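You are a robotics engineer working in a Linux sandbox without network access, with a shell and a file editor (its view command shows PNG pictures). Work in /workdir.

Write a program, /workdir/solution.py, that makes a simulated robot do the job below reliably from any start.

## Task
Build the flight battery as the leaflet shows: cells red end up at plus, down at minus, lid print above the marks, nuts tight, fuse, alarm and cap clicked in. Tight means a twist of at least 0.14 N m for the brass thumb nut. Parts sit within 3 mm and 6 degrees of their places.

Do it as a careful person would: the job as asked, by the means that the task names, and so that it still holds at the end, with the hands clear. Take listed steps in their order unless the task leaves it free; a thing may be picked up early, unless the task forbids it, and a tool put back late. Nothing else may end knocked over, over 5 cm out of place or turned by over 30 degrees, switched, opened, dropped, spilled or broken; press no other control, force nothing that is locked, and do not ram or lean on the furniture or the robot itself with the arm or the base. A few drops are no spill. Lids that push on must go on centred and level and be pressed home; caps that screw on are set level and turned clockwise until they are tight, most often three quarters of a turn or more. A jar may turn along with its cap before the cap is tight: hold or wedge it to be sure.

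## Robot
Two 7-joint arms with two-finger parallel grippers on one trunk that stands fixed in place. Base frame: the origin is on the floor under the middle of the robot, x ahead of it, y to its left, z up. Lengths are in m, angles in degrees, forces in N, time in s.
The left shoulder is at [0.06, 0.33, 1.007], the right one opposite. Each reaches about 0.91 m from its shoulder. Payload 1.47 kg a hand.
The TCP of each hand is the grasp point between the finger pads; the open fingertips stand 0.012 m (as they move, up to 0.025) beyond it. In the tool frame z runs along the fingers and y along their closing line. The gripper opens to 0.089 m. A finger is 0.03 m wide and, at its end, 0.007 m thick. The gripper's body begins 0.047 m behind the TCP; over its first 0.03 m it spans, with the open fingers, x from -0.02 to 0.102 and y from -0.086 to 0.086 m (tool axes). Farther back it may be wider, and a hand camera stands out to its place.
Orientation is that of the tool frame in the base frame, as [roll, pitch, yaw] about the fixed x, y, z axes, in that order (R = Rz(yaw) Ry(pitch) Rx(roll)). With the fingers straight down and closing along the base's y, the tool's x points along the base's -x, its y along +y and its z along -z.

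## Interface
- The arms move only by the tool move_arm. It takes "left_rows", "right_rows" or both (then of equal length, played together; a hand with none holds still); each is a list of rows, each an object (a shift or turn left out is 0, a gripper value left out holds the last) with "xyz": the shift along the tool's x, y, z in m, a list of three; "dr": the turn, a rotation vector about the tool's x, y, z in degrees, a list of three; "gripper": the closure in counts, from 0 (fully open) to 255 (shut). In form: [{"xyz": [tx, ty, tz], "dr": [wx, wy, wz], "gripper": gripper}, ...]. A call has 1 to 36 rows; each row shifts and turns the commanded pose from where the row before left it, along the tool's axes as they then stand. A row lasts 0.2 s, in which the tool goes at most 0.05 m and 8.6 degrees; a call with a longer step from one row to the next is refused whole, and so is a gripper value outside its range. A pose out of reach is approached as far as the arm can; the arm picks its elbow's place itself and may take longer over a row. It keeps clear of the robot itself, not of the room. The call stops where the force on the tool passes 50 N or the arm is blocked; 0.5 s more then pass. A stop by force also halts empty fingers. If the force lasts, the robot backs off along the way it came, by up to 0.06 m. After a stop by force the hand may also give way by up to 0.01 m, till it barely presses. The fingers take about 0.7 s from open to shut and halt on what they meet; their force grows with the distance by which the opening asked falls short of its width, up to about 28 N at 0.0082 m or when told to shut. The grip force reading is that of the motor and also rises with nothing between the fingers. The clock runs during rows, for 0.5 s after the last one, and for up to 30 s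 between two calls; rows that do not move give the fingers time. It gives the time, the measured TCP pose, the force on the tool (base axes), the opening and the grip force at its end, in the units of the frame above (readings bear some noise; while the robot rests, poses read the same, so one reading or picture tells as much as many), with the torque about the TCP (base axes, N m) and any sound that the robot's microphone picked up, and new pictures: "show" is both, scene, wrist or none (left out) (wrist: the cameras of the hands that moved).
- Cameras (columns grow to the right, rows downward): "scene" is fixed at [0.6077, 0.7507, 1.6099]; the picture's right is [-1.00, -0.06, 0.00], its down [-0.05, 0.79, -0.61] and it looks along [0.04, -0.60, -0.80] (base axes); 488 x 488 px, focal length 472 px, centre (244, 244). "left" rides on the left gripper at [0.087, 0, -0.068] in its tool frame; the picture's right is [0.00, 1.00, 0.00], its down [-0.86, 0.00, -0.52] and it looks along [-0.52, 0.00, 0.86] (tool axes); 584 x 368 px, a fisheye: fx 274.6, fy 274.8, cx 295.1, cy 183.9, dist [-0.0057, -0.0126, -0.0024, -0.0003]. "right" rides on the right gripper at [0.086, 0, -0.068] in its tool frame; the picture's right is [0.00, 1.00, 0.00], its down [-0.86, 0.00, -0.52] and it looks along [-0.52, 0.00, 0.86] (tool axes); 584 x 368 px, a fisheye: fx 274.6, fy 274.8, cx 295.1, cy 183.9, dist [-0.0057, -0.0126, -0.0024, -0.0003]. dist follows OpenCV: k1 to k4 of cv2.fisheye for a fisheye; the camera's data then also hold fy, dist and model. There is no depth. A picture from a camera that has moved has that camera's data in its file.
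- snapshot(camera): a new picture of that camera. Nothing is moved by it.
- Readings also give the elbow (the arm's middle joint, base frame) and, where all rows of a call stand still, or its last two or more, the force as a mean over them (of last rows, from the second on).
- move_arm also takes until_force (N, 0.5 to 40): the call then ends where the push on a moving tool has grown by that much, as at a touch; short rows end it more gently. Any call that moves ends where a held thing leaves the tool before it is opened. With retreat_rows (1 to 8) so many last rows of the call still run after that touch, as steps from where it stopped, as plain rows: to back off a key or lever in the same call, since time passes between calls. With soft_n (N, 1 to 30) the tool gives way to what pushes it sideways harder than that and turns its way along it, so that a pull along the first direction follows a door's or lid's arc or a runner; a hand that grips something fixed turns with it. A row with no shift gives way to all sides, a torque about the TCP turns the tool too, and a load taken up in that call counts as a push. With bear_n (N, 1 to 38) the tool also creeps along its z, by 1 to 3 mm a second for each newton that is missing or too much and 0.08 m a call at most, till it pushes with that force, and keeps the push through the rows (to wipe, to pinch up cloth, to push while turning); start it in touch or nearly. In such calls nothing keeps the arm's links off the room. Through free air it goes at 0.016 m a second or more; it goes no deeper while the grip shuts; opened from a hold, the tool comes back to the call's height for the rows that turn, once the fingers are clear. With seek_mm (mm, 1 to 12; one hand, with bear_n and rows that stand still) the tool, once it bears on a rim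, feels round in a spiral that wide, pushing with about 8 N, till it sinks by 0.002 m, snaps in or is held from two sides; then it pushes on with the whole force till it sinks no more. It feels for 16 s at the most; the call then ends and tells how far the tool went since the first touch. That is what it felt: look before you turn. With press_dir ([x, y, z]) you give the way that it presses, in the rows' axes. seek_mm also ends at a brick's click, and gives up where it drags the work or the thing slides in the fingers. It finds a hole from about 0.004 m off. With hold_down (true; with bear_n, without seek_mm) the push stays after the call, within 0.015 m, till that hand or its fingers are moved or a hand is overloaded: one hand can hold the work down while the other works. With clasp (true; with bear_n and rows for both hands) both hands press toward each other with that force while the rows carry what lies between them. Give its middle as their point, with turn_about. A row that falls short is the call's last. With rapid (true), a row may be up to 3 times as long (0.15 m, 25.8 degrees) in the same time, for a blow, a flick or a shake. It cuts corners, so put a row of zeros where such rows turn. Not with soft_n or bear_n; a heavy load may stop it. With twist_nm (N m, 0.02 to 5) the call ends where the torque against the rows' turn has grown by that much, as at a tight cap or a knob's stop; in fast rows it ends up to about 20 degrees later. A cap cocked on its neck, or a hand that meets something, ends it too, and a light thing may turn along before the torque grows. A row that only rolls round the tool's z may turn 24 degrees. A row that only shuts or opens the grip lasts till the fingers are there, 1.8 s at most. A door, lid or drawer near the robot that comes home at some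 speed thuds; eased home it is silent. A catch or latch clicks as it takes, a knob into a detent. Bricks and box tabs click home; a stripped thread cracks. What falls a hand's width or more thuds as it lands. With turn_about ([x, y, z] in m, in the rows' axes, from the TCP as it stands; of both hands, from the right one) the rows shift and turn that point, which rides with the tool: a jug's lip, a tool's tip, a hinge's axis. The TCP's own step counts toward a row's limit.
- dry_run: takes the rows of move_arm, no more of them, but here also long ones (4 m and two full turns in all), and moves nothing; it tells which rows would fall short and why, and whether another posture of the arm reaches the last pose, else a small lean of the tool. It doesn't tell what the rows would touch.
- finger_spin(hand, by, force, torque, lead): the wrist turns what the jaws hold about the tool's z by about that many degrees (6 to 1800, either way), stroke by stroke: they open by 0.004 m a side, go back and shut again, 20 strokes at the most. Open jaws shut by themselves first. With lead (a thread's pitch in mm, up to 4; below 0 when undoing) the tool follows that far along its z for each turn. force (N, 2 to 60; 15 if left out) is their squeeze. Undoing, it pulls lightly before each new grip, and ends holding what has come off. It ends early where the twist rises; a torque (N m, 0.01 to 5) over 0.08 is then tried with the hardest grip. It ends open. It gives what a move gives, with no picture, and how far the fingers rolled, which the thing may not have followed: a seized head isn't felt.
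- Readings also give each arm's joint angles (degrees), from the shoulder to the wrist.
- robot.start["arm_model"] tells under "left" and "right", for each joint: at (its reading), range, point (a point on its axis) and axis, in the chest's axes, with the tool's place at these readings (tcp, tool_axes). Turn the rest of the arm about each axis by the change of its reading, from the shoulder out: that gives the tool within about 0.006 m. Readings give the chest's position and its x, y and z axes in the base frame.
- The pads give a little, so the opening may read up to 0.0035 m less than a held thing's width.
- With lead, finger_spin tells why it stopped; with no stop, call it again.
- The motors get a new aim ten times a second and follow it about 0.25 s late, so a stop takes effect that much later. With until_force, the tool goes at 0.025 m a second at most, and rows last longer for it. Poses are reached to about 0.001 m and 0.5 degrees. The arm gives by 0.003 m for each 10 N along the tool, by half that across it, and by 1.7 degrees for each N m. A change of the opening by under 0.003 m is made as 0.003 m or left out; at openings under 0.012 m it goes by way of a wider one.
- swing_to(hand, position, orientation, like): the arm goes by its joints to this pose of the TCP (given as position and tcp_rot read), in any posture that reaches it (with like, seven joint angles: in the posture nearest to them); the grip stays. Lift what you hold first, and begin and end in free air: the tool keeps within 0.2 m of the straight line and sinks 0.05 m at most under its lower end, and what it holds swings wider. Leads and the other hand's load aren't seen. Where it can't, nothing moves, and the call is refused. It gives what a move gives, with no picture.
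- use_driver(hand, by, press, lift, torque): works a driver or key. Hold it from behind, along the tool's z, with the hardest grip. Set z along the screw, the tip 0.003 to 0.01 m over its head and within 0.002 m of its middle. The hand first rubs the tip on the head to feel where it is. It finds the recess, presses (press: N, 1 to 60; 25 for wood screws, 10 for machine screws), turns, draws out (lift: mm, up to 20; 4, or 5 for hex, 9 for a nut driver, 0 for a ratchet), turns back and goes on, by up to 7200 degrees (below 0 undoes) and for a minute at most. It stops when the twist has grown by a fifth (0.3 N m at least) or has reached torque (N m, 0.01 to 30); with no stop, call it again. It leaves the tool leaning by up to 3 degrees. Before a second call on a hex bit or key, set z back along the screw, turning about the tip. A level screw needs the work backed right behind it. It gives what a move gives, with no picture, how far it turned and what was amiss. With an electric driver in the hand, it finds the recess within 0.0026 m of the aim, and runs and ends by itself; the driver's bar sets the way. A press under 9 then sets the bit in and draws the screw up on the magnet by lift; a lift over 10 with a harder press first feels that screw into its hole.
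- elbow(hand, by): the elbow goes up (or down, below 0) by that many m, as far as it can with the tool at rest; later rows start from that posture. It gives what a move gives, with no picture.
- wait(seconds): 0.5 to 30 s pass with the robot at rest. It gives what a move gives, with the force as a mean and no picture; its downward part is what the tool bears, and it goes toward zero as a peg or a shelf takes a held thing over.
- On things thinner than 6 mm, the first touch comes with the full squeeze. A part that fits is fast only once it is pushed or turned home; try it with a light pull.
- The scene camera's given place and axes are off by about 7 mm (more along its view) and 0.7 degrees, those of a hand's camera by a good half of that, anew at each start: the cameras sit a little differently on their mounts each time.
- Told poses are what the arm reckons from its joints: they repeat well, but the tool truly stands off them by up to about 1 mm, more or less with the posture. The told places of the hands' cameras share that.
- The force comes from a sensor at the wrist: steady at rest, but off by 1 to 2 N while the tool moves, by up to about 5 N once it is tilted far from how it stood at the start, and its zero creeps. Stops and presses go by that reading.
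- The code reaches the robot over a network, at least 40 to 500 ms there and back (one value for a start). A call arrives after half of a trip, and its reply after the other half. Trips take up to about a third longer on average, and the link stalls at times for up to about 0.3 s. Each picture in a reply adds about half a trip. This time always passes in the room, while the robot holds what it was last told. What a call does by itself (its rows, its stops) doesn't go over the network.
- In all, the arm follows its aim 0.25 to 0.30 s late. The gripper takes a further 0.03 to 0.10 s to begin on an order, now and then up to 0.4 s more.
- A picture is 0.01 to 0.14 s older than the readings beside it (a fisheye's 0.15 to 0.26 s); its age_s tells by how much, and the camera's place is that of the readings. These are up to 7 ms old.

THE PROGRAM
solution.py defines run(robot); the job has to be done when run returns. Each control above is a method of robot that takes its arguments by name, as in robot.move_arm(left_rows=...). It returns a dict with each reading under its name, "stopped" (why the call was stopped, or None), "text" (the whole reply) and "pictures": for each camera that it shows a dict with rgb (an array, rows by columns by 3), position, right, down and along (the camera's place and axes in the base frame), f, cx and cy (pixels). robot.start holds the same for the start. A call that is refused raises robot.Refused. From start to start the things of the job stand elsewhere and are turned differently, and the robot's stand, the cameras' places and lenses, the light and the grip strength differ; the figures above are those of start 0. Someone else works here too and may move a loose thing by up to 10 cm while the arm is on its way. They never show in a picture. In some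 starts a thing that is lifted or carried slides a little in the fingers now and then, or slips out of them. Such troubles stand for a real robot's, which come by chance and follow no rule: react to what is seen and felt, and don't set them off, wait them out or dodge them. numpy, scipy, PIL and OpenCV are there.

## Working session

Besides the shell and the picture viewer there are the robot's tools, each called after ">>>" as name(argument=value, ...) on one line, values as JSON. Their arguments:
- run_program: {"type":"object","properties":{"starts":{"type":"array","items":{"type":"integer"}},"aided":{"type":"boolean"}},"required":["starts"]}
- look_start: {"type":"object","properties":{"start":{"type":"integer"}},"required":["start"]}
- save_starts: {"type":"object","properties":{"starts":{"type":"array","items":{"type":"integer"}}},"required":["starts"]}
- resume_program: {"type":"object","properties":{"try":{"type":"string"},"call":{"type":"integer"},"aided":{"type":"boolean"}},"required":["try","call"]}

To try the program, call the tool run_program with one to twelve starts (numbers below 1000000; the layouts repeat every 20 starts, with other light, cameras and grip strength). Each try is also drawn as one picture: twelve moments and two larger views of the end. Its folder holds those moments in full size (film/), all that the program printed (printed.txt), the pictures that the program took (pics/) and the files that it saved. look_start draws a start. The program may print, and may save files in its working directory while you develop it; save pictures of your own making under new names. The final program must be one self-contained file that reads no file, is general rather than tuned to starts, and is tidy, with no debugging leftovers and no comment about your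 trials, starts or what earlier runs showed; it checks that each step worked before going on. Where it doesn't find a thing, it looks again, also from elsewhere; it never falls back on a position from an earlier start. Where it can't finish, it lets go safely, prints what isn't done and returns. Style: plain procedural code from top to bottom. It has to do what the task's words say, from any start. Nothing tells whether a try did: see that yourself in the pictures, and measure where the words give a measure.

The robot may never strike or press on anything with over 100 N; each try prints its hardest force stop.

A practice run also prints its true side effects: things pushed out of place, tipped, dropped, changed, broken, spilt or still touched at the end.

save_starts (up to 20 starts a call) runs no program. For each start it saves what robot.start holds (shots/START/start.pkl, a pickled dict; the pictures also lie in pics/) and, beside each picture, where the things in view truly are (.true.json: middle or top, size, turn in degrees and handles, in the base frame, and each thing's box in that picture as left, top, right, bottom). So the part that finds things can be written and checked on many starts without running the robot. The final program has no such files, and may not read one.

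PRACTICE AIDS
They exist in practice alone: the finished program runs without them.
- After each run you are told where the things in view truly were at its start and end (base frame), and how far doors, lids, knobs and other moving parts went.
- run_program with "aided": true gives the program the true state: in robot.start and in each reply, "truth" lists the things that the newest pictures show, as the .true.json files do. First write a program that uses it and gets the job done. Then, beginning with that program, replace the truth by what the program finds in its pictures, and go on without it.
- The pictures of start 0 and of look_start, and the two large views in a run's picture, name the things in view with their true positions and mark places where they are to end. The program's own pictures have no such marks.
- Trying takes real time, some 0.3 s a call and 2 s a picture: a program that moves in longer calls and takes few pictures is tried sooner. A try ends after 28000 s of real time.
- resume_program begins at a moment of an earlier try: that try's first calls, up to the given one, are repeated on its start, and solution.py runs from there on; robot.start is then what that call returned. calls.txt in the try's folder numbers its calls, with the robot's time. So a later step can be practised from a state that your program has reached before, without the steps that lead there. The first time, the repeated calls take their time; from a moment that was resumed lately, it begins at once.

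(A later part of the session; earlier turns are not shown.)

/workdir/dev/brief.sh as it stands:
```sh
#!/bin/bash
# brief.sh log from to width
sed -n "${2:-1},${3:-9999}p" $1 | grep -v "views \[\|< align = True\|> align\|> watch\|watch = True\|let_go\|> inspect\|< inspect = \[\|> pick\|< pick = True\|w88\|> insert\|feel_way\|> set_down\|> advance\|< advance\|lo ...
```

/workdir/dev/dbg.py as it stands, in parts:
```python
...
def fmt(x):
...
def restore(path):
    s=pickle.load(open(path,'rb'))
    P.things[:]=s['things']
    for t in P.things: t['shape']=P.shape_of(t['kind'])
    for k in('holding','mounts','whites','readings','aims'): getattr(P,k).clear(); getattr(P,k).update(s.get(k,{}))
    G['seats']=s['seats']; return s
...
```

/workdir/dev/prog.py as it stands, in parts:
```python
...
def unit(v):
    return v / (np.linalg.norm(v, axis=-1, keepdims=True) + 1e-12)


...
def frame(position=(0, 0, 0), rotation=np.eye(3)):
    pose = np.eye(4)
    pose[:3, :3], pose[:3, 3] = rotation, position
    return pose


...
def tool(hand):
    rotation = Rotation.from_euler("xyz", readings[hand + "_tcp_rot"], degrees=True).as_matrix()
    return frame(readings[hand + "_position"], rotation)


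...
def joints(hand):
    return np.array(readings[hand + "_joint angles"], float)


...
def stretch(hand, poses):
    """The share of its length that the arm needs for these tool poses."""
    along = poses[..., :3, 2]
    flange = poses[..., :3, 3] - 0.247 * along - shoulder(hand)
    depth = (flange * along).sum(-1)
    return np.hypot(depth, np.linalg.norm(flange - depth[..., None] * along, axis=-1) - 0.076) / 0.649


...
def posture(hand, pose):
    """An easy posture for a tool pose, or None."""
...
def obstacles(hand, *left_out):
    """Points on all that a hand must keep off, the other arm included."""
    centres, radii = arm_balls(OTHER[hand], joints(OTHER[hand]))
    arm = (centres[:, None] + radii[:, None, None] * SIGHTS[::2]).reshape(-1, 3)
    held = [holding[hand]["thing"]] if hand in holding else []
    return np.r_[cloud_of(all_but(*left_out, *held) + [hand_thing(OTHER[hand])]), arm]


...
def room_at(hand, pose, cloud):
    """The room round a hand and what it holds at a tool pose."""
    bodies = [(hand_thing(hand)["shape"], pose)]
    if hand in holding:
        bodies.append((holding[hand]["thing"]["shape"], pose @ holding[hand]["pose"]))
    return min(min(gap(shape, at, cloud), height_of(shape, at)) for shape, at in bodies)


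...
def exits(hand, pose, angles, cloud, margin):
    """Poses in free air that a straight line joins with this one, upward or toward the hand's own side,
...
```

```bash
cd /workdir/dev; cat src/g_task.py; cat dbg.py; cat trace.txt
```

```text
# ---------------------------------------------------------------- the base

def read_marks(base, views):
    """Which wells are marked plus, from -x on, once the base's pose has the marks toward -y. None if unseen."""
    patch = np.moveaxis(np.mgrid[-7:7.1:1, -21:-20, 3:15.1:1], 0, -1).reshape(-1, 3) * MM
    for view, angle in product(views, (0, 180)):
        pose = base["pose"] @ frame(rotation=turn(Z, angle))
        points = carry(pose, patch + np.outer(WELLS, X)[:, None] * MM)
        eye, pixels = view["camera"][:3, 3], pixels_of(view, points)
        if (unit(eye - pose[:3, 3]) @ pose[:3, 1] < -0.35 and in_picture(view, pixels).all()
                and not blocked(eye, points.reshape(-1, 3), all_but(base) + view["hands"]).any()):
            red, green, _ = np.moveaxis(np.log(sample(view["rgb"], pixels) + 8.0), 2, 0)
            mark = green < np.median(green) - 0.2
            if (mark.mean(1) > 0.04).all():
                base["pose"] = pose
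                return list(((red - green - np.median(red - green)) * mark).sum(1) / mark.sum(1) > 0.1)
    return None


def find_marks(robot):
    """Looks at the base's long sides in turn until its marks are read, and begins the pack with it."""
    base, = require(of_kind("base"), "the base is not to be seen")
    spot = carry(base["pose"], 0.01 * Z)
    for side, hand in product(sorted((base["pose"][:3, 1], -base["pose"][:3, 1]), key=lambda side: side[0]), HANDS):
        marks = spot + 0.023 * side + np.outer(WELLS, base["pose"][:3, 0]) * MM
        park(robot, OTHER[hand])
        if take_viewpoint(robot, hand, viewpoints(hand, spot, 0.18, lambda sights: -8 * sights @ unit(side + 0.7 * Z),
                                                  marks, things)):
            views = pictures(robot, hand)
            require(is_there([base], views, PACK_DOUBT), "the base is not where it was")
            if plus := read_marks(base, views):
                base["fitted"] = None
                return plus
    raise Setback("the base's marks are not to be seen")


def site_for(base):
    """The best pose for the base, crosswise in front of the robot where both hands reach all of it,
    and the small parts that lie in the way there."""
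    small = [thing for thing in things if is_small(thing)]
    places = resting_places(base, [turn(Z, yaw) for yaw in range(50, 131, 10)],
                            list(product(np.arange(0.56, 0.65, 0.015), np.arange(-0.09, 0.091, 0.015))),
                            0.008, all_but(base, *small))
    best, site = np.inf, (None, [])
    for pose, room in places:
        cost = np.linalg.norm(pose[:2, 3] - (0.585, 0)) + 0.08 * abs(pose[0, 0]) - min(room, 0.04)
        if cost < best:
            rooms = [gap(base["shape"], pose, cloud_of([thing]), 0.05) for thing in small]
            cost += sum(0.06 if room < 0.028 else 0.05 - room for room in rooms)
            if cost < best:
                best, site = cost, (pose, [thing for thing, room in zip(small, rooms) if room < 0.028])
    return site


def bring_base_near(robot):
    base, = require(of_kind("base"), "the base is not to be seen")
    pose, in_the_way = site_for(base)
    require(pose is not None, "there is no room for the base")
    for thing in in_the_way:
        transfer(robot, thing, inspect(robot, thing), *staging_choices(thing, Z, pose[:3, 3]))
    transfer(robot, base, inspect(robot, base), np.array([pose, pose @ frame(rotation=turn(Z, 180))]), np.zeros(2))
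    inspect(robot, base)
    return True


# ---------------------------------------------------------------- fitting

# How high over its seat a part is set right on its way in, in mm; the last is just over the rim that takes it.
STATIONS = {"cell": (76, 17), "grid": (55,), "link": (10,), "panel": (54,), "lid": (30,), "nut": (18,),
            "fuse": (13,), "alarm": (11,), "cap": (12,)}
# How high over its seat a part stays until it is spun or pressed home.
PROUD = {"nut": 4 * MM, "fuse": 3 * MM, "alarm": 2 * MM, "cap": 2 * MM}
PITCH = 0.8 * MM
TIGHT = 0.2  # N m


def seat(kind, host, x, y, z, inverted=False):
    return {"kind": kind, "host": host, "pose": frame(np.array([x, y, z]) * MM, turn(Y, 180 * inverted))}


def seats_of(plus):
    """The parts' places in the leaflet's order, each on the part that takes it."""
    return [*[seat("cell", "base", x, 0, 6 if up else 76, not up) for x, up in zip(WELLS, plus)],
            seat("grid", "base", 0, 0, 71), *[seat("link", "grid", x, 0, 5) for x in WINDOWS],
            *[seat("panel", "base", 0, y, 7) for y in (-16.2, 16.2)], seat("lid", "base", 0, 0, 96),
            *[seat("nut", "lid", x, 0, 12) for x in (-STUD, STUD)],
            *[seat(plug, "lid", x, 0, 20) for plug, x in SOCKETS.items()]]


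def over(place, local, height):
    """The pose that high over a seat, for a part whose pose on its host is given."""
    return shifted(host_of(place)["pose"] @ local, height * Z)


def side_step(place):
    """Where a long part is held while it is set right, so that it does not hide the pack from its hand's camera."""
    across = host_of(place)["pose"][:3, 1]
    if place["kind"] == "panel":
        return across * place["pose"][1, 3]
    return across * np.sign(across[0]) * 0.04 * (place["kind"] in ("grid", "lid"))


def watch(robot, hand, place, local):
    """Brings the other hand's camera to where it sees the held part and its seat from the side."""
    thing, other = holding[hand]["thing"], OTHER[hand]
    height = STATIONS[thing["kind"]][-1] * MM
    lowest = carry(over(place, local, height), thing["shape"]["skin"])
    marks = lowest[lowest[:, 2] < lowest[:, 2].min() + 0.012]
    marks = marks[::max(len(marks) // 30, 1)]
    spot, stand = marks.mean(0) + 0.01 * Z, tool_for(hand, over(place, local, height))
    working = [{**hand_thing(hand), "pose": shifted(stand, shift)} for shift in (side_step(place), 0 * Z, -height * Z)]
    own = unit(((stand @ CAMERA)[:3, 3] - spot) * (1, 1, 0))

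    def wish(sights):
        return 3 * np.abs(sights[:, 2] - 0.5) + 5 * (unit(sights * (1, 1, 0)) @ own) ** 2

    return take_viewpoint(robot, other, viewpoints(other, spot, 0.15 + 0.3 * thing["shape"]["radius"], wish, marks,
                                                   all_but(thing) + working[:1], working))


def follow_studs(views):
    """Moves the pack by what the tips of its studs show, in pictures that have just been measured."""
    before = of_kind("base")[0]["pose"]
    studs, views = new_thing("studs", before), [{**view, "camera": view["refined"]} for view in views]
    (good, count), = measure([[studs]], views, [spread((0.7, 0.7, 0.1), 0.03)], [spread(0.02, 0.01)] * len(views), (3, 2, 2))
    for thing in things:
        if "fitted" in thing and good > 0.4 * count:
            thing["pose"] = studs["pose"] @ inverse(before) @ thing["pose"]


def misfit(thing, goal):
    """How far aside of a goal the worst corner of a thing is."""
    corners = thing["shape"]["corners"]
    return np.linalg.norm((carry(thing["pose"], corners) - carry(goal, corners))[:, :2], axis=1).max()


def align(robot, hands, place, local, height):
    """Measures the held part against the pack, and moves it until it stands right at that height."""
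    hand, kind = hands[0], place["kind"]
    thing, grip = holding[hand]["thing"], holding[hand]["grip"]
    for again in range(4):
        goal = shifted(over(place, local, height), side_step(place))
        if again and misfit(thing, goal) < 1.5 * MM:
            break
        require(not move(robot, hand, tool_for(hand, goal), pace=8 * MM), "the hand met something")
        views = pictures(robot, *hands)
        shares = measure_held(hand, views, [pack_with(host_of(place))], [PACK_DOUBT])
        require(shares[0] > 0.45, f"the {kind} is not to be seen in the fingers")
        require(shares[1] > 0.4, "the pack is not where it was")
        if kind in ("grid", "lid", "nut"):
            follow_studs(views)
        require(hand_room(grip["width"] + 2 * MM, tool_for(hand, over(place, local, 0)), cloud_of(all_but(thing))) > -MM,
                f"the {kind} has slid too far in the fingers")


def offer(robot, hand, place, local):
    """Carries the held part over the pack, high enough to miss it if it has been shifted, and then down to just
    over its seat. Gives the hands whose cameras watch it."""
    thing, heights = holding[hand]["thing"], np.array(STATIONS[place["kind"]]) * MM
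    goal = shifted(over(place, local, heights[0]), side_step(place))
    extra = max(0.14 - height_of(thing["shape"], goal), 0.02)
    require(any(travel(robot, hand, shifted(tool_for(hand, goal), height * Z)) for height in (extra, extra + 0.03, 0.015)),
            "there is no clear way to the pack")
    require(is_there(pack_with(), pictures(robot, hand), PACK_DOUBT), "the pack is not where it was")
    hands = (hand, OTHER[hand]) if watch(robot, hand, place, local) else (hand,)
    align(robot, hands, place, local, heights[0] + 0.012)
    if len(heights) > 1:
        move(robot, hand, tool_for(hand, over(place, local, heights[0])), pace=5 * MM)
        require(not move(robot, hand, tool_for(hand, over(place, local, heights[1])), pace=4 * MM, until_force=5),
                f"the {place['kind']} met something on its way in")
    return hands


def height_over(thing, place):
    return thing["pose"][2, 3] - over(place, place["pose"], 0)[2, 3]


def lower_in(robot, hands, place, local):
    """Lowers the held part into its place, trying a little aside where it meets a rim."""
    hand, height, rest = hands[0], STATIONS[place["kind"]][-1] * MM, PROUD.get(place["kind"], 0)
    for attempt in range(14):
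        if attempt % 2 == 0:
            align(robot, hands, place, local, height)
        aside = turn(Z, 137 * attempt) @ X * 0.45 * MM * np.sqrt(max(attempt - 1, 0) / 2)
        stand = shifted(tool_for(hand, over(place, local, height)), aside)
        move(robot, hand, stand, pace=8 * MM)
        move(robot, hand, shifted(stand, (rest - height - 3 * MM) * Z), pace=max(MM, height / 33), until_force=4)
        if height_over(holding[hand]["thing"], place) < rest + 2.3 * MM:
            return
        move(robot, hand, stand, pace=4 * MM)
    raise Setback(f"the {place['kind']} does not go in")


def sits(thing, place, views, doubts, proud=0.0):
    """Measures a part that has been let go. Gives whether it stands straight on its seat, or up to so much higher."""
    height = np.clip(height_over(thing, place), 0, proud)
    pack, middle = pack_with(host_of(place)), frame(thing["shape"]["middle"])
    thing["pose"] = over(place, place["pose"], height)
    (good, count), _ = measure([[thing], pack], views, [spread(1.5, 2), PACK_DOUBT], doubts[:len(views)], WIDE_REACHES)
    error = twist_between(over(place, place["pose"], 0) @ middle, thing["pose"] @ middle)
    return (good > 0.4 * count and np.linalg.norm(error[:2]) < 2.5 * MM and np.linalg.norm(error[3:]) < 6 * DEGREE
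            and -2.5 * MM < height_over(thing, place) < proud + 2.3 * MM)


def seen_to_sit(robot, thing, place, proud=0.0):
    return sits(thing, place, close_views(robot, thing, 2), [spread(1, 0.3)] * 2, proud)


# ---------------------------------------------------------------- making fast

def stand_over(robot, thing, place, height, opening):
    """Brings the handier arm upright over a part that stands in its place. Gives that hand, and the tool pose
    that has the fingertips so high over the part's lower end."""
    along = host_of(place)["pose"][:3, 0]
    heading, spot = np.degrees(np.arctan2(along[1], along[0])), thing["pose"][:3, 3] + (height + 0.07) * Z
    poses = [frame(spot, pointing(heading + angle, 0)) for angle in (0, 180)]
    options = [(strain(angles) + 3 * stretch(hand, pose), hand, pose) for hand, pose in product(HANDS, poses)
               if (angles := posture(hand, pose)) is not None]
    for _, hand, pose in sorted(options, key=lambda option: option[0]):
        park(robot, OTHER[hand])
        set_opening(robot, hand, 0.06)
        if travel(robot, hand, pose):
            proud = np.clip(height_over(thing, place), 0, PROUD[thing["kind"]])
            require(sits(thing, place, pictures(robot, hand), VIEW_DOUBTS, PROUD[thing["kind"]]),
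                    f"the {thing['kind']} is not in its place")
            set_opening(robot, hand, opening)
            stand = frame(over(place, place["pose"], proud + height + tip_at(opening))[:3, 3], pose[:3, :3])
            move(robot, hand, shifted(stand, 0.02 * Z), pace=0.01)
            return hand, stand
    raise Setback("there is no clear way to the pack")


def spin(robot, nut, place, degrees):
    """Spins a nut on its stud by so much at the most. Gives whether it came tight."""
    hand, stand = stand_over(robot, nut, place, 6 * MM, 0.036)
    reached, tight = feel_way(robot, hand, stand) < 2 * MM, False
    aims.pop(hand, None)
    while reached and degrees > 100 and not tight:
        reply = note(robot.finger_spin(hand=hand, by=min(degrees, 1080), force=15, torque=TIGHT, lead=PITCH / MM))
        degrees -= min(degrees, 1080)
        tight = "rose to the torque" in (reply["stopped"] or "")
    let_go(robot, hand, 0.036)
    require(reached, "the fingers do not get round the nut")
    return tight


def run_down(robot, nut, place):
    """Spins a nut nearly down to the lid, as one tight nut alone would lever the lid's other end up.
    Gives whether it went down."""
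    for _ in range(3):
        if height_over(nut, place) > 1.8 * MM:
            spin(robot, nut, place, 360 * (min(height_over(nut, place), PROUD["nut"]) - 0.8 * MM) / PITCH)
            nut["pose"] = over(place, place["pose"], 1.5 * MM)
            require(seen_to_sit(robot, nut, place, PROUD["nut"]), "the nut is not on its stud")
    return height_over(nut, place) < 2.5 * MM


def tighten_nuts(robot):
    one, other = of_kind("nut")
    for nut in (one, other, one):
        require(spin(robot, nut, nut["fitted"], 2160), "a nut does not come tight")
    return all(seen_to_sit(robot, nut, nut["fitted"]) for nut in (one, other))


def has_snapped():
    return any("snap" in sound or "click" in sound for sound in sounds)


def press_home(robot, plug, place):
    """Pushes a plug down with the shut fingertips, harder step by step. The arm bends aside under the load and
    would tip the pack, so each step makes up for that. Gives whether the plug snapped in."""
    hand, stand = stand_over(robot, plug, place, plug["shape"]["edges"][0][:, 2].max(), 0)
    move(robot, hand, shifted(stand, 3 * MM * Z), pace=3 * MM, until_force=5)
    start = aim = commanded(hand)
    unloaded = np.array(note(robot.wait(seconds=0.5))[hand + "_contact_force"])
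    for _ in range(30):
        force, height = readings[hand + "_contact_force"] - unloaded, tool(hand)[2, 3]
        if has_snapped() or force[2] > 36 or height < stand[2, 3] - 7 * MM:
            break
        wanted = frame((*(stand[:2, 3] + 0.1 * MM * force[:2]), height - 1.2 * MM), stand[:3, :3])
        aims[hand], aim = aim, aim @ inverse(tool(hand)) @ wanted
        move(robot, hand, aim)
    aims[hand] = aim
    move(robot, hand, start, pace=4 * MM)
    rise(robot, hand, 0.04)
    return has_snapped()


def make_fast(robot, thing, place):
    """Spins or presses home what needs it, and takes the part into the pack."""
    kind = thing["kind"]
    if kind == "nut":
        thing["placed"] = run_down(robot, thing, place)
        require(thing["placed"], "the nut does not take the thread")
    elif kind in SOCKETS:
        thing["placed"] = press_home(robot, thing, place)
        require(thing["placed"], f"the {kind} does not click in")
        thing["pose"] = over(place, place["pose"], 0)
        require(seen_to_sit(robot, thing, place), f"the {kind} does not sit in its place")
    thing["fitted"] = place
    return True


# ---------------------------------------------------------------- the job

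def insert(robot, plan, place, local):
    """Fits the held part and looks whether it sits."""
    hand, kind = plan["hand"], place["kind"]
    thing, hands = holding[hand]["thing"], offer(robot, hand, place, local)
    lower_in(robot, hands, place, local)
    let_go(robot, hand, plan["release"])
    require(sits(thing, place, pictures(robot, *hands), VIEW_DOUBTS, PROUD.get(kind, 0)),
            f"the {kind} does not sit in its place")


def advance(robot, place):
    """Takes the handiest loose part for a seat and fits it, or sets it where a better grip can be had.
    Gives whether the seat is filled."""
    kind, up, host = place["kind"], place["pose"][2, :3], host_of(place)["pose"]
    loose = require([thing for thing in of_kind(kind) if "fitted" not in thing], f"no loose {kind} is to be seen")
    thing = min(loose, key=lambda thing: angle_between(thing["pose"][2, :3], up) / 100 + middle_of(thing)[0]
                + 0.1 * thing.get("tries", 0) - 9 * over_pack(middle_of(thing)))
    thing["tries"], thing["up"], before = thing.get("tries", 0) + 1, up, thing["pose"]
    if thing.pop("placed", True) and sameness(kind, before, host @ place["pose"]) < 0.012:
        if seen_to_sit(robot, thing, place, PROUD.get(kind, 0)):
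            return make_fast(robot, thing, place)
        thing["pose"] = before
    views, goals = inspect(robot, thing), host @ place["pose"] @ symmetries(kind)
    if plan := plan_transfer(thing, goals, np.zeros(len(goals)), True):
        pick(robot, thing, plan, views)
        insert(robot, plan, place, inverse(host) @ plan["goal"])
        return make_fast(robot, thing, place)
    transfer(robot, thing, views, *staging_choices(thing, up))
    thing["tries"] -= 2
    return False


def free_hands(robot):
    """Sets down what is held and withdraws both arms."""
    for hand in HANDS:
        if hand in holding:
            put_away(robot, hand)
    for hand in HANDS:
        if not is_parked(hand):
            travel(robot, hand, raised(hand, tool(hand), 0.05), False)
    for hand in HANDS * 2:
        park(robot, hand)


def persist(robot, step, *arguments):
    """Repeats a step until it gives its result. After a setback the hands are freed and the table is looked
    over again, each time from a little elsewhere."""
    trouble = None
    shunned.clear()
    for attempt in range(10):
        try:
            if trouble:
                free_hands(robot)
                take_stock(robot, 0.035 * (attempt % 3 - 1))
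                trouble = None
            if result := step(robot, *arguments):
                return result
        except (Setback, robot.Refused) as setback:
            trouble = setback
    raise Setback(trouble or "it does not get any further")


def get_bearings(robot):
    """Finds how the cameras sit, and then what lies on the table."""
    free_hands(robot)
    for hand in HANDS:
        require(hand in mounts or calibrate_camera(robot, hand), f"the {hand} camera does not show its fingers")
    for aside in (0, 0.035, -0.035):
        if any(len(of_kind(kind)) < count for kind, count in STOCK.items()):
            take_stock(robot, aside)
    return True


def build(robot, seats):
    last_nut = [place for place in seats if place["kind"] == "nut"][-1]
    for place in seats:
        if not any(thing.get("fitted") is place for thing in things):
            persist(robot, advance, place)
            if place is last_nut:
                persist(robot, tighten_nuts)


def run(robot):
    note(robot.start)
    try:
        persist(robot, get_bearings)
        persist(robot, bring_base_near)
        build(robot, seats_of(persist(robot, find_marks)))
    except Setback as setback:
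        fitted = [thing["kind"] for thing in pack_parts()]
        missing = [f"{count - fitted.count(kind)} {kind}" for kind, count in STOCK.items()
                   if kind not in BOARDS and fitted.count(kind) < count]
        print(f"Not done: {setback}. Still to fit: {', '.join(missing)}.")
    for _ in range(2):
        try:
            return free_hands(robot)
        except Setback:
            for hand in list(holding):
                feel_way(robot, hand, shifted(tool(hand), -0.2 * Z), 3)
                let_go(robot, hand, min(readings[hand + "_gripper_width"] + 0.012, OPEN))
# development wrapper: tracing, saved pictures with the model's state, checkpoints for resume_program
import os; os.environ['OMP_NUM_THREADS']=os.environ['OPENBLAS_NUM_THREADS']='1'
import sys,pickle,time,shutil,traceback,json,resource
import numpy as np, cv2
cv2.setNumThreads(1)
import prog as P
np.set_printoptions(precision=2,suppress=True,linewidth=200)
G={'calls':0,'depth':0,'view':0,'meas':0,'seats':None}
def log(*a):
    G['f'].write('%4d %4.0f '%(G['calls'],P.readings.get('time',0))+' '*G['depth']+' '.join(str(x) for x in a)+'\n'); G['f'].flush()
def fmt(x):
    if isinstance(x,dict):
        if 'shape' in x and 'pose' in x:
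            R=x['pose'][:3,:3]; return '%s%s up%s yaw%.1f'%(x['kind'],np.round(P.middle_of(x)*1000,1),np.round(R[2],2),np.degrees(np.arctan2(R[1,0],R[0,0])))+(' m%.2f f%.2f'%(x['match'],x['fit']) if 'match' in x else '')
        if 'grip' in x: g=x['grip']; return 'plan(%s c%.1f %s place lean %d open %d/%d)'%(x['hand'],x['cost'],'XYZ'[g['axis'].argmax()],P.angle_between(-(x['goal']@g['pose'])[:3,2],P.Z),x['opening']*1000,x['release']*1000)
        if 'host' in x: return 'seat(%s %s)'%(x['kind'],np.round(x['pose'][:3,3]*1000))
        return '{}'
    if isinstance(x,np.ndarray):
        if x.shape==(4,4): return 'P%s z%s x%s'%(np.round(x[:3,3]*1000,1),np.round(x[:3,2],2),np.round(x[:3,0],2))
        return str(x.tolist() if x.size<7 and x.dtype==int else np.round(x,4).tolist()) if x.size<7 else 'arr'
    if isinstance(x,(list,tuple)): return '['+','.join(fmt(y) for y in x[:7])+']'
    if isinstance(x,(float,np.floating)): return '%.4f'%x
    if isinstance(x,(str,bool,int,np.bool_)) or x is None: return str(x)
    return ''
class Robot:
    def __init__(s,r): s.r=r; s.Refused=r.Refused; s.start=r.start
    def __getattr__(s,n):
        def call(**kw):
            G['calls']+=1
            try: r=getattr(s.r,n)(**kw)
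            except s.r.Refused as e:
                G['calls']-=1; log('REFUSED',n,str(e)[:30],P.joints(kw['hand']).round() if 'like' in kw else '',np.round(kw.get('like',0))); raise
            if n=='swing_to': open('swings.txt','a').write('%s %s %s %s\n'%(kw['hand'] in P.holding,P.joints(kw['hand']).round(),np.round(kw['like']),np.round(r[kw['hand']+'_joint angles'])))
            if n!='snapshot':
                h=kw.get('hand') or ('left' if 'left_rows' in kw else 'right')
                extra=[l for l in r['text'].split('\n') if l and not l.startswith(('left_','right_','chest','time')) and 'joints allow' not in l]
                if r['stopped'] or extra or abs(r[h+'_contact_force'][2])>5 or 'until_force' in kw or 'bear_n' in kw or n=='finger_spin' or 'gripper' in (kw.get(h+'_rows') or [{}])[0]:
                    log('.',n,h,np.round(np.array(r[h+'_position'])*1000,1),'F',r[h+'_contact_force'],'T',r[h+'_wrist_torque'],'w%.1f'%(r[h+'_gripper_width']*1000),(r['stopped'] or '').replace('the force on the tool changed by as much as was asked; the commanded pose now lies on the row\'s line, as far along as the tool got','TOUCH'),' | '.join(extra).replace(r['stopped'] or '@','')[:500])
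            return r
        return call
def strip(t): return {k:v for k,v in t.items() if k!='shape'}
def trace(name,enter=True):
    f=getattr(P,name)
    def g(*a,**k):
        s='%s(%s)'%(name,' '.join(x for x in (fmt(x) for x in a) if x and x not in('{}',) and not x.startswith('[{}')))
        if name in CHECK: checkpoint(name,a)
        if enter: log('>',s)
        G['depth']+=1; t0=time.process_time()
        try: r=f(*a,**k)
        except P.Setback as e:
            if not hasattr(e,'seen'): e.seen=1; log('SETBACK',name,e)
            raise
        finally: G['depth']-=1
        log('<',name if enter else s,'=',fmt(r),'%.0fs'%(time.process_time()-t0) if time.process_time()-t0>2 else '')
        return r
    setattr(P,name,g)
CHECK=('advance','free_hands','insert','bring_base_near','find_marks','tighten_nuts','make_fast')
def checkpoint(name,a):
    shapes=[t.pop('shape') for t in P.things]
    try: pickle.dump({'things':P.things,'holding':P.holding,'mounts':P.mounts,'whites':P.whites,'readings':P.readings,'aims':P.aims,'sounds':P.sounds,'seats':G['seats'],'name':name,'args':a[1:]},open('state%04d.pkl'%G['calls'],'wb'))
    finally:
        for t,s in zip(P.things,shapes): t['shape']=s
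def restore(path):
    s=pickle.load(open(path,'rb'))
    P.things[:]=s['things']
    for t in P.things: t['shape']=P.shape_of(t['kind'])
    for k in('holding','mounts','whites','readings','aims'): getattr(P,k).clear(); getattr(P,k).update(s.get(k,{}))
    G['seats']=s['seats']; return s
def patch():
    pictures,measure,build=P.pictures,P.measure,P.build
    def pics(robot,*hands):
        views=pictures(robot,*hands)
        for v in views:
            G['view']+=1; v['id']=G['view']
            pickle.dump({**{k:x for k,x in v.items() if k not in('rgb','hands')},'png':cv2.imencode('.png',v['rgb'])[1],'hands':[(h['pose'],P.readings[n+'_gripper_width']) for h,n in zip(v['hands'],(v['hand'],P.OTHER[v['hand']]))],'things':[(t['kind'],t['pose']) for t in P.things]},open('view%03d.pkl'%v['id'],'wb'))
        log('views',[(v['id'],v['hand'][0]) for v in views]); return views
    def meas(groups,views,*a,**k):
        caller=sys._getframe(1).f_code.co_name
        if caller in('sharpened',): return measure(groups,views,*a,**k)
        targets=[g[0] for g in groups]
        before=[t['pose'] for t in targets]; r=measure(groups,views,*a,**k); G['meas']+=1
        pickle.dump({'views':[v['id'] for v in views],'targets':[(t['kind'],b,t['pose']) for t,b in zip(targets,before)],'things':[(t['kind'],t['pose']) for t in P.all_but(*targets)],'args':a,'refined':[v['refined'] for v in views],'riders':[[t['kind'] for t in g[1:]] for g in groups]},open('meas%03d.pkl'%G['meas'],'wb'))
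        log('measure#%d'%G['meas'],caller,'; '.join('%s %d/%d d%s r%s'%(t['kind'],*f,(P.middle_of(t)-P.carry(b,t['shape']['middle']))*1000,np.degrees(P.turn_vector(t['pose'][:3,:3]@b[:3,:3].T)).round(1)) for t,b,f in zip(targets,before,r)))
        return r
    def bld(robot,seats): G['seats']=seats; return build(robot,seats)
    P.pictures,P.measure,P.build=pics,meas,bld
    for n in open('/workdir/dev/trace.txt').read().split():
        if hasattr(P,n.lstrip('-')): trace(n.lstrip('-'),not n.startswith('-'))
    travel=P.travel
    def trav(robot,hand,goal,*a):
        r=travel(robot,hand,goal,*a)
        if not r: log('travel FAILED',hand,fmt(goal))
        return r
    P.travel=trav
def run(robot,hook=None):
    G['f']=open('log.txt','w'); shutil.copy('/workdir/dev/prog.py','prog_used.py'); patch(); r=Robot(robot); t0=time.time()
    try:
        if hook: hook(r)
        else: P.run(r)
    except SystemExit: log('exit')
    except Exception: log(traceback.format_exc()); print(traceback.format_exc()[-600:])
    log('END real %.0f cpu %.0f mem %d'%(time.time()-t0,time.process_time(),resource.getrusage(resource.RUSAGE_SELF).ru_maxrss/1000))
def resume(path,fix=None):
    def hook(r):
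        s=restore(path); G['calls']=int(path[-8:-4]); P.note({k:v for k,v in r.start.items() if k!='arm_model'})
        if fix and fix(r,s): return
        if s['name'] in('bring_base_near','find_marks'):
            if s['name']=='bring_base_near': P.persist(r,P.bring_base_near)
            G['seats']=P.seats_of(P.persist(r,P.find_marks))
        elif s['name']=='insert':
            t=P.holding[s['args'][0]['hand']]['thing']; P.insert(r,*s['args']); P.make_fast(r,t,s['args'][1])
        elif s['name']=='free_hands': P.free_hands(r); P.take_stock(r,0)
        elif s['name']=='tighten_nuts': P.persist(r,P.tighten_nuts)
        P.build(r,G['seats']); P.free_hands(r)
    return hook
calibrate_camera take_stock -search inspect pick set_down insert advance free_hands put_away bring_base_near find_marks -plan_transfer -site_for watch align offer lower_in -misfit -height_over -follow_slide -sits let_go tighten_nuts spin make_fast press_home find_pack
```

```bash
cd /workdir; ls runs | tail -12; df -h . | tail -1; cd dev; cat show.py t17.py c.sh sb.sh b.sh full.sh res.sh; ./sb.sh 020
```

```text
017_start0
018_start0
019_start10
019_start15
019_start2
019_start9
020_start201
020_start203
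020_start205
020_start207
020_start212
020_start218
/dev/vda        252G  3.4G   78G   5% /
# show.py run_dir scale radius m40 v12 ... : overlays of measures (m) or views (v) into a.png
from off import *
def rundir(s): return glob.glob('/workdir/runs/%s*'%s)[0] if '_' not in s else glob.glob('/workdir/runs/%s_start%s'%tuple(s.split('_')))[0]
def load_view(d,i):
    v=pickle.load(open('%s/view%03d.pkl'%(d,i),'rb')); v['rgb']=cv2.imdecode(v['png'],1)
    v['hands']=[{'kind':'hand','pose':p,'shape':hand_shape(round(w/MM))} for p,w in v['hands']]
    v['hands'][0]['shape']={**v['hands'][0]['shape'],'blocks':v['hands'][0]['shape']['blocks'][:-4]}
    return v
def load_meas(d,i):
    m=pickle.load(open('%s/meas%03d.pkl'%(d,i),'rb')); V=[load_view(d,k) for k in m['views']]
    T=[new_thing(k,p) for k,b,p in m['targets']]; things[:]=[new_thing(k,p) for k,p in m['things'] if not any(k==t['kind'] and apart(p,t['pose'])<0.005 for t in T)]+T
    return m,V,T
def overlay(v,T,s,r,centre):
    im=draw(v,[],s,(centre,r) if r else None,1.4); lo=np.round(pixels_of(v,centre)).astype(int)-r if r else np.zeros(2)
    for t in T:
        pts,tan=visible_edges(t,v['camera'][:3,3],all_but(t)+v['hands'])
        if not len(pts): continue
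        uv=((pixels_of(v,pts)-lo+0.5)*s-0.5).round().astype(int); ok=(uv>=0).all(1)&(uv[:,0]<im.shape[1]-1)&(uv[:,1]<im.shape[0]-1)
        for a in(0,1): im[uv[ok,1]+a,uv[ok,0]]=(0,255,255)
    return im
def refit_cameras(V,T,doubt=spread(2,0.4)):
    for v in V:
        tw=np.zeros(6); st=doubt**-2.0
        for reach in(7,5,3,2,1.5):
            cam=v['camera']@twisted(tw); M=np.diag(st); p=-st*tw
            for t in T:
                pts,tan=visible_edges(t,cam[:3,3],all_but(t)+v['hands']); k=in_picture(v,project(v,carry(inverse(cam),pts)),6)
                if k.any():
                    o,w,sl=edge_terms(v,cam,pts[k],tan[k],reach); J=-twist_terms(cam,pts[k],sl); M+=J.T@(J*w[:,None]); p+=J.T@(w*o)
            tw+=np.linalg.solve(M,p)
        v['camera']=v['camera']@twisted(tw); print('view',v['id'],'shift',tw[:3]*1000,np.degrees(tw[3:]))
if __name__=='__main__':
    d=rundir(sys.argv[1]); s=float(sys.argv[2]); r=int(sys.argv[3]); ims=[]
    for a in sys.argv[4:]:
        if a[0]=='m':
            m,V,T=load_meas(d,int(a[1:])); V=[{**v,'camera':c} for v,c in zip(V,m['refined'])] if 'refined' in m else V
            ims+=[overlay(v,T,s,r,middle_of(T[0])) for v in V]
        else:
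            i,_,k=a[1:].partition(':'); v=load_view(d,int(i)); things[:]=[new_thing(*x) for x in v['things']]
            c=min(of_kind(k),key=lambda t:np.linalg.norm(pixels_of(v,middle_of(t))-(292,184))) if k else None
            ims.append(overlay(v,things if a[0]=='v' else [],s,r if k else 0,middle_of(c) if k else np.zeros(3)))
    lib.sheet(ims,max(1,min(len(ims),1400//ims[0].shape[1])))
import dbg, prog as P, numpy as np, re, glob, sys
from prog import *
for run in sys.argv[1:]:
  L=open(run+'/log.txt').read().split('\n')
  for i,l in enumerate(L):
    m=re.match(r' *(\d+) +\d+ +travel FAILED (\w+) P\[(.*?)\] z\[(.*?)\] x\[(.*?)\]',l)
    if m and 'REFUSED' in L[i-1] and glob.glob(run+'/state%04d.pkl'%int(m[1])) and 'SETBACK' in L[i+1]:
        dbg.restore(run+'/state%04d.pkl'%int(m[1])); hand=m[2]
        p,z,x=[np.array(m[k].split(),float) for k in (3,4,5)]; z=unit(z); x=unit(x-z*(x@z)); goal=frame(p/1000,np.c_[x,np.cross(z,x),z])
        w=route(hand,goal,0.09)
        if w is None or w[1] is None: continue
        rise,top,ang=w
        poses=chain(hand,np.linspace(joints(hand),ang,12))[0]
        print(run[-12:],m[1],hand,joints(hand).round(),'->',ang.round(),'z',(poses[[0,3,6,9,11],2,3]*1000).round(), 'turn',np.degrees(np.linalg.norm(twist_between(poses[0],poses[-1])[3:])).round())
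#!/bin/bash
# c.sh RUN_START from_call to_call width : condensed log between calls
f=$(ls -d ../runs/${1/_/*start})/log.txt
awk -v a=$2 -v b=$3 '$1+0>=a && $1+0<=b' $f > /tmp/cut.txt
./brief.sh /tmp/cut.txt 1 99999 ${4:-170} | grep -v "follow_slide\|< misfit\|is_there\|take_stock\|free_hands\|make_fast\|< put_away" | sed -E 's/stopped in row [0-9]+ \([a-z]+ hand\)://; s/^ *([0-9]+) [0-9]+ /\1 /; s/plan_transfer/pt/; s/< sits\(.*\) = /sits /; s/measure#/m/'
#!/bin/bash
# sb.sh RUN : setbacks per start
for d in ../runs/$1*; do echo "== ${d##*/} $(tail -1 $d/log.txt | sed -E 's/ +/ /g') refused $(grep -c REFUSED $d/log.txt)"; grep "SETBACK\|Traceback" $d/log.txt | sed -E 's/^ *([0-9]+) +[0-9]+ +SETBACK /\1 /' | awk '{k=$0; sub(/^[0-9]+ /,"",k); if(k==p){n++} else {if(p!="")printf "%s%s; ",f,(n>1?" x" n:""); f=$0;n=1;p=k}} END{printf "%s%s\n",f,(n>1?" x" n:"")}'; done
#!/bin/bash
# b.sh RUN pattern_from width : condensed log from the first match on
f=$(ls -d ../runs/${1/_/*start})/log.txt
n=$(grep -n -m1 -- "${2:-.}" $f | cut -d: -f1)
./brief.sh $f ${n:-1} 99999 ${3:-200} | grep -v "^ *[0-9]* [0-9]* \. \(left\|right\) .* w[0-9.]* $" | grep -v "follow_slide\|< misfit\|< seat_error\|look_at_seat = None\|measure#[0-9]* pick\|> press_home\|< press_home" | sed -E 's/stopped in row [0-9]+ \([a-z]+ hand\)://; s/^ *([0-9]+) [0-9]+ /\1 /'
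#!/bin/bash
cd /workdir/dev; ./build.sh
cat > /workdir/solution.py <<EOT
import sys; sys.path.insert(0,'/workdir/dev')
import dbg
def run(robot): dbg.run(robot)
EOT
#!/bin/bash
# res.sh run_dir call : make solution.py resume there
cat > /workdir/solution.py <<EOT
import sys; sys.path.insert(0,'/workdir/dev')
import dbg
def run(robot): dbg.run(robot,dbg.resume('/workdir/runs/$1/state$(printf %04d $2).pkl'))
EOT
== 020_start201 1414 2137 END real 1151 cpu 236 mem 250 refused 0
450 pick the grid is not where it was x2; 647 align the link is not to be seen in the fingers; 962 pick the fingers did not close on the lid x10
== 020_start203 2274 3730 END real 2293 cpu 294 mem 252 refused 1
169 find_marks the base is not where it was; 615 align the link is not to be seen in the fingers; 736 offer the link slipped out of the fingers; 901 lower_in the panel slipped out of the fingers; 1092 offer the pack is not where it was; 1494 lower_in the fuse does not go in; 1550 pick there is no clear way to the fuse x2; 1798 lower_in the fuse does not go in x4; 2264 put_away the fuse cannot be set down x2
== 020_start205 1194 2486 END real 1372 cpu 156 mem 240 refused 2
751 offer the pack is not where it was; 1158 lower_in the fuse does not go in; 1162 put_away the fuse cannot be set down x10
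== 020_start207  525 867 END real 480 cpu 87 mem 217 refused 1
378 offer the pack is not where it was; 490 offer there is no clear way to the pack; 493 put_away the grid cannot be set down x10
== 020_start212  979 1479 END real 770 cpu 124 mem 213 refused 1
399 offer there is no clear way to the pack x10
== 020_start218 1121 1869 END real 939 cpu 168 mem 245 refused 0
420 advance no grip on the grid is within reach; 471 pick the grid slipped out of the fingers; 701 offer the panel slipped out of the fingers; 784 advance no grip on the panel is within reach x10
```

```bash
cd /workdir/dev; ./c.sh 020_212 380 470 200 | head -70
```

```text
387 < pt(grid[746.3 -128.7 759.2] up[0. -0. 1.] yaw-86.4 arr [0.0,0.0] True) = plan(right c2.2 Y place lean 6 open 44/44) 2s
392 m44 pick grid 423/532 d[0.38 0.84 -0.28] r[0.2 0.1 -0.]
392 m45 pick grid 1650/2147 d[0.34 0.64 -0.07] r[0.1 0.1 0.]
393 . right [746.1 -130.7 823.6] F [0.1,0.6,0.2] w44.1 
395 . right [747.6 -130.4 780.8] F [0.2,0.4,0.8] w44.1 
396 . right [747.1 -130.6 774.3] F [0.2,0.8,0.6] w44.1 
397 . right [747.3 -130.4 774.4] F [-1.2,0.7,3.1] w27.7 
399 travel FAILED right P[619.9 117.4 914.1] z[0.07 -0.08 -0.99] x[-0.64 0.76 -0.1]
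399 travel FAILED right P[619.9 117.4 944.1] z[0.07 -0.08 -0.99] x[-0.64 0.76 -0.1]
399 travel FAILED right P[619.9 117.4 909.1] z[0.07 -0.08 -0.99] x[-0.64 0.76 -0.1]
399 SETBACK offer there is no clear way to the pack
399 > put_away(right)
402 m46 grid 284/451 d[0.32 0.94 0.33] r[-0. 0.1 -0.]
402 m47 grid 204/465 d[0.49 0.81 0.63] r[1.5 0.2 -0.1]
405 m48 grid 263/438 d[-0.01 0.21 0.07] r[0.1 0.1 0.]
405 m49 grid 194/459 d[0.3 0.62 1.69] r[1.5 -0.4 0.2]
407 . right [668.7 -393.2 772.8] F [0.1,0.9,0.2] w27.7 
408 . right [668.6 -393.3 767.4] F [0.1,0.5,0.2] w27.7 
409 . right [668.7 -392.1 767.5] F [0.0,0.7,0.5] w44.1 
440 > find_pack()
440 < find_pack = None 
450 < pt(grid[669.8 -390.5 751.9] up[0. 0.01 1.] yaw-109.8 arr [0.0,0.0] True) = plan(right c0.6 Y place lean 0 open 44/44) 
454 m64 pick grid 408/543 d[-0.61 -0.85 -0.54] r[0.3 0.6 -0.]
454 m65 pick grid 1830/2351 d[-0.47 -0.46 -0.24] r[0.1 0.4 -0.]
455 . right [668.6 -390.4 815.2] F [0.0,0.9,0.7] w44.1 
457 . right [669.3 -390.9 771.2] F [-0.1,1.1,0.6] w44.1 
458 . right [669.1 -391.2 764.6] F [-0.1,0.6,0.6] w44.1 
459 . right [669.2 -391.5 765.] F [-0.2,1.0,1.7] w27.7 
461 travel FAILED right P[621. 115.2 912.] z[0. 0. -1.] x[0.64 -0.77 -0.]
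461 travel FAILED right P[621. 115.2 942.] z[0. 0. -1.] x[0.64 -0.77 -0.]
461 travel FAILED right P[621. 115.2 907.] z[0. 0. -1.] x[0.64 -0.77 -0.]
461 SETBACK offer there is no clear way to the pack
461 > put_away(right)
464 m66 grid 270/423 d[-0.02 -0.9 -0.49] r[-0.5 0. 0.]
464 m67 grid 168/456 d[0.21 -0.57 3.76] r[-0.4 0.1 0.1]
467 m68 grid 281/424 d[-0.05 -0.1 -0.28] r[-0.1 -0.2 0.]
467 m69 grid 192/425 d[-0.24 1.35 3.29] r[-0.7 -0.1 -0.2]
469 . right [700.5 -389.8 772.3] F [0.1,0.9,0.4] w27.7 
470 . right [700.1 -389.8 766.2] F [0.0,0.7,0.3] w27.7 
```

```bash
cd /workdir/dev; ./c.sh 020_201 930 1010 220 | head -60
```

```text
933 m155 panel 194/202 d[-0.07 -0.13 -0.09] r[0. 0.1 -0.]; base 302/376 d[-0. -0.48 -0.24] r[-0. -0. 0.1]
935 . left [573.6 14.2 849.4] F [-0.4,-0.4,0.7] w3.2  TOUCH 
935 < height 0.0012 
936 . left [573.7 14.2 849.8] F [-0.1,-0.2,0.9] w8.0 
940 < height 0.0012 
940 m156 sits panel 191/258 d[-0.51 -0.03 -1.3] r[0.1 0.8 0.3]; base 288/338 d[-0.27 0.09 0.19] r[0. 0. 0.]
940 < height -0.0015 
940 sits True 
952 < pt(lid[847.2 -275.7 758.2] up[-0. 0.01 1.] yaw-98.7 arr [0.0] True) = None 
952 < pt(lid[847.2 -275.7 758.2] up[-0. 0.01 1.] yaw-98.7) = plan(right c6.0 X place lean 17 open 34/34) 
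956 m157 pick lid 378/408 d[-0.18 -0.05 0.2] r[-0. 0.5 0.]
956 m158 pick lid 1518/1691 d[-0.16 -0.04 0.1] r[-0. 0.2 -0.]
957 . right [840.5 -274.5 835.8] F [0.5,-0.8,0.4] w33.6 
959 . right [840.2 -274.4 792.3] F [0.3,-0.8,0.7] w33.6 
960 . right [841. -274.4 789.2] F [-0.6,-0.5,4.6] w33.6 
961 . right [841. -274.4 789.2] F [-0.8,-0.4,4.5] w33.6 
962 SETBACK pick the fingers did not close on the lid
992 > find_pack()
992 < find_pack = None 
1002 < pt(lid[846.7 -276. 758.3] up[0. 0. 1.] yaw-98.6 arr [0.0] True) = None 
1002 < pt(lid[846.7 -276. 758.3] up[0. 0. 1.] yaw-98.6) = plan(right c7.5 X place lean 17 open 34/34) 
1006 m167 pick lid 381/409 d[-0.2 0.11 0.05] r[0.1 0.5 0.]
1006 m168 pick lid 1439/1650 d[-0.16 0.12 -0.] r[0. 0.2 0.]
1007 . right [840.2 -274.5 835.8] F [0.3,-0.9,0.3] w33.6 
1009 . right [839.7 -275.5 792.2] F [0.1,-0.2,0.4] w33.6 
1010 . right [840.4 -275.2 789.2] F [-0.5,-0.2,3.4] w34.0 
```

```bash
cd /workdir/dev; cat > t19.py <<'E'
import dbg, prog as P, numpy as np, sys
from prog import *
dbg.restore('/workdir/runs/020_start212/state0399.pkl')
hand='right'
z=unit(np.array([0.07,-0.08,-0.99])); x=np.array([-0.64,0.76,-0.1]); x=unit(x-z*(x@z))
goal=frame((0.6199,0.1174,0.9141),np.c_[x,np.cross(z,x),z])
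print('now',joints(hand),tool(hand)[:3,3], 'other',tool('left')[:3,3])
final=posture(hand,goal); print(final, stretch(hand,goal))
cloud=obstacles(hand); print(room_at(hand,goal,cloud),room_at(hand,tool(hand),cloud))
if final is not None:
    print([(round(e[0],3),e[2].round()) for e in exits(hand,goal,final,cloud,0.009)])
    print([(round(e[0],3),e[2].round()) for e in exits(hand,tool(hand),joints(hand),cloud,0.009)])
for t in things: print(dbg.fmt(t))
for h in np.arange(0.80,0.96,0.02): 
    g=goal.copy(); g[2,3]=h; print(h,stretch(hand,g))
E
python3 t19.py
```

```text
now [15.5 59.9 -2.4 50.8  8.5 68.9 97.6] [ 0.74 -0.13  0.81] other [0.42 0.5  1.  ]
None 1.0136262867803112
0.03537789335415699 0.03874530825695688
tray[ 696.5 -131.   747.8] up[ 0. -0.  1.] yaw-86.3 m0.70 f0.87
rack[688.9 358.9 749.6] up[-0. -0.  1.] yaw-105.6 m0.69 f0.60
lid[ 811.5 -124.3  758. ] up[0.   0.02 1.  ] yaw-86.4 m0.85 f0.92
panel[733.  346.6 792.8] up[-0.    0.02  1.  ] yaw74.5 m0.75 f0.72
panel[800.5 327.9 793.3] up[-0.    0.02 -1.  ] yaw-105.5 m0.70 f0.82
fuse[ 600.  -302.4  743.6] up[ 0.02 -1.   -0.03] yaw74.7 m0.63 f0.89
cap[ 612.6 -116.3  754.4] up[-0.05 -1.   -0.  ] yaw124.3 m0.87 f0.83
link[ 542.8 -260.2  753.4] up[ 0.17 -0.11  0.98] yaw29.8 m0.79 f0.83
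link[ 877.4 -108.3  747.9] up[ 0.03 -0.03  1.  ] yaw100.4 m0.83 f0.88
link[553.5 -27.2 756.8] up[-0.   -0.01  1.  ] yaw97.1 m0.85 f0.88
nut[ 606.7 -170.3  754.1] up[-0.03  0.02  1.  ] yaw169.2 m0.85 f0.83
nut[507.6 -34.7 750.7] up[ 0.2  -0.19 -0.96] yaw98.7 m0.72 f0.60
alarm[665.7 -87.4 755. ] up[-0.06  1.    0.02] yaw-176.1 m0.48 f0.79
base[590.7  89.9 800.1] up[0. 0. 1.] yaw-50.0 m0.81 f0.85
cell[550.1 137.9 781. ] up[-0. -0.  1.] yaw-50.0 m0.73 f0.87
cell[566.2 118.8 781. ] up[ 0. -0. -1.] yaw130.0 m0.67 f0.79
cell[582.3  99.6 781. ] up[-0. -0.  1.] yaw-50.0 m0.72 f0.91
cell[598.3  80.4 781. ] up[ 0. -0. -1.] yaw130.0 m0.57 f0.66
cell[614.4  61.3 781. ] up[-0. -0.  1.] yaw-50.0 m0.73 f0.84
cell[630.5  41.7 780.3] up[-0.01 -0.02 -1.  ] yaw130.0 m0.63 f0.73
grid[ 737.7 -130.5  799.3] up[-0.    0.01  1.  ] yaw93.8 m0.73 f0.76
0.8 0.9878129934859605
0.8200000000000001 0.9901351461735488
0.8400000000000001 0.9934071364722855
0.8600000000000001 0.9976196187876456
0.8800000000000001 1.0027607407101409
0.9000000000000001 1.0088163050067143
0.9200000000000002 1.015769957598317
0.9400000000000002 1.0236033959800523
```

```bash
cd /workdir/dev; python3 show.py 020_201 2.2 0 v$(grep -B3 "measure#157" ../runs/020_start201/log.txt | grep -o "views \[([0-9]*" | grep -o "[0-9]*$" | tail -1)
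```

```text
(no output)
```

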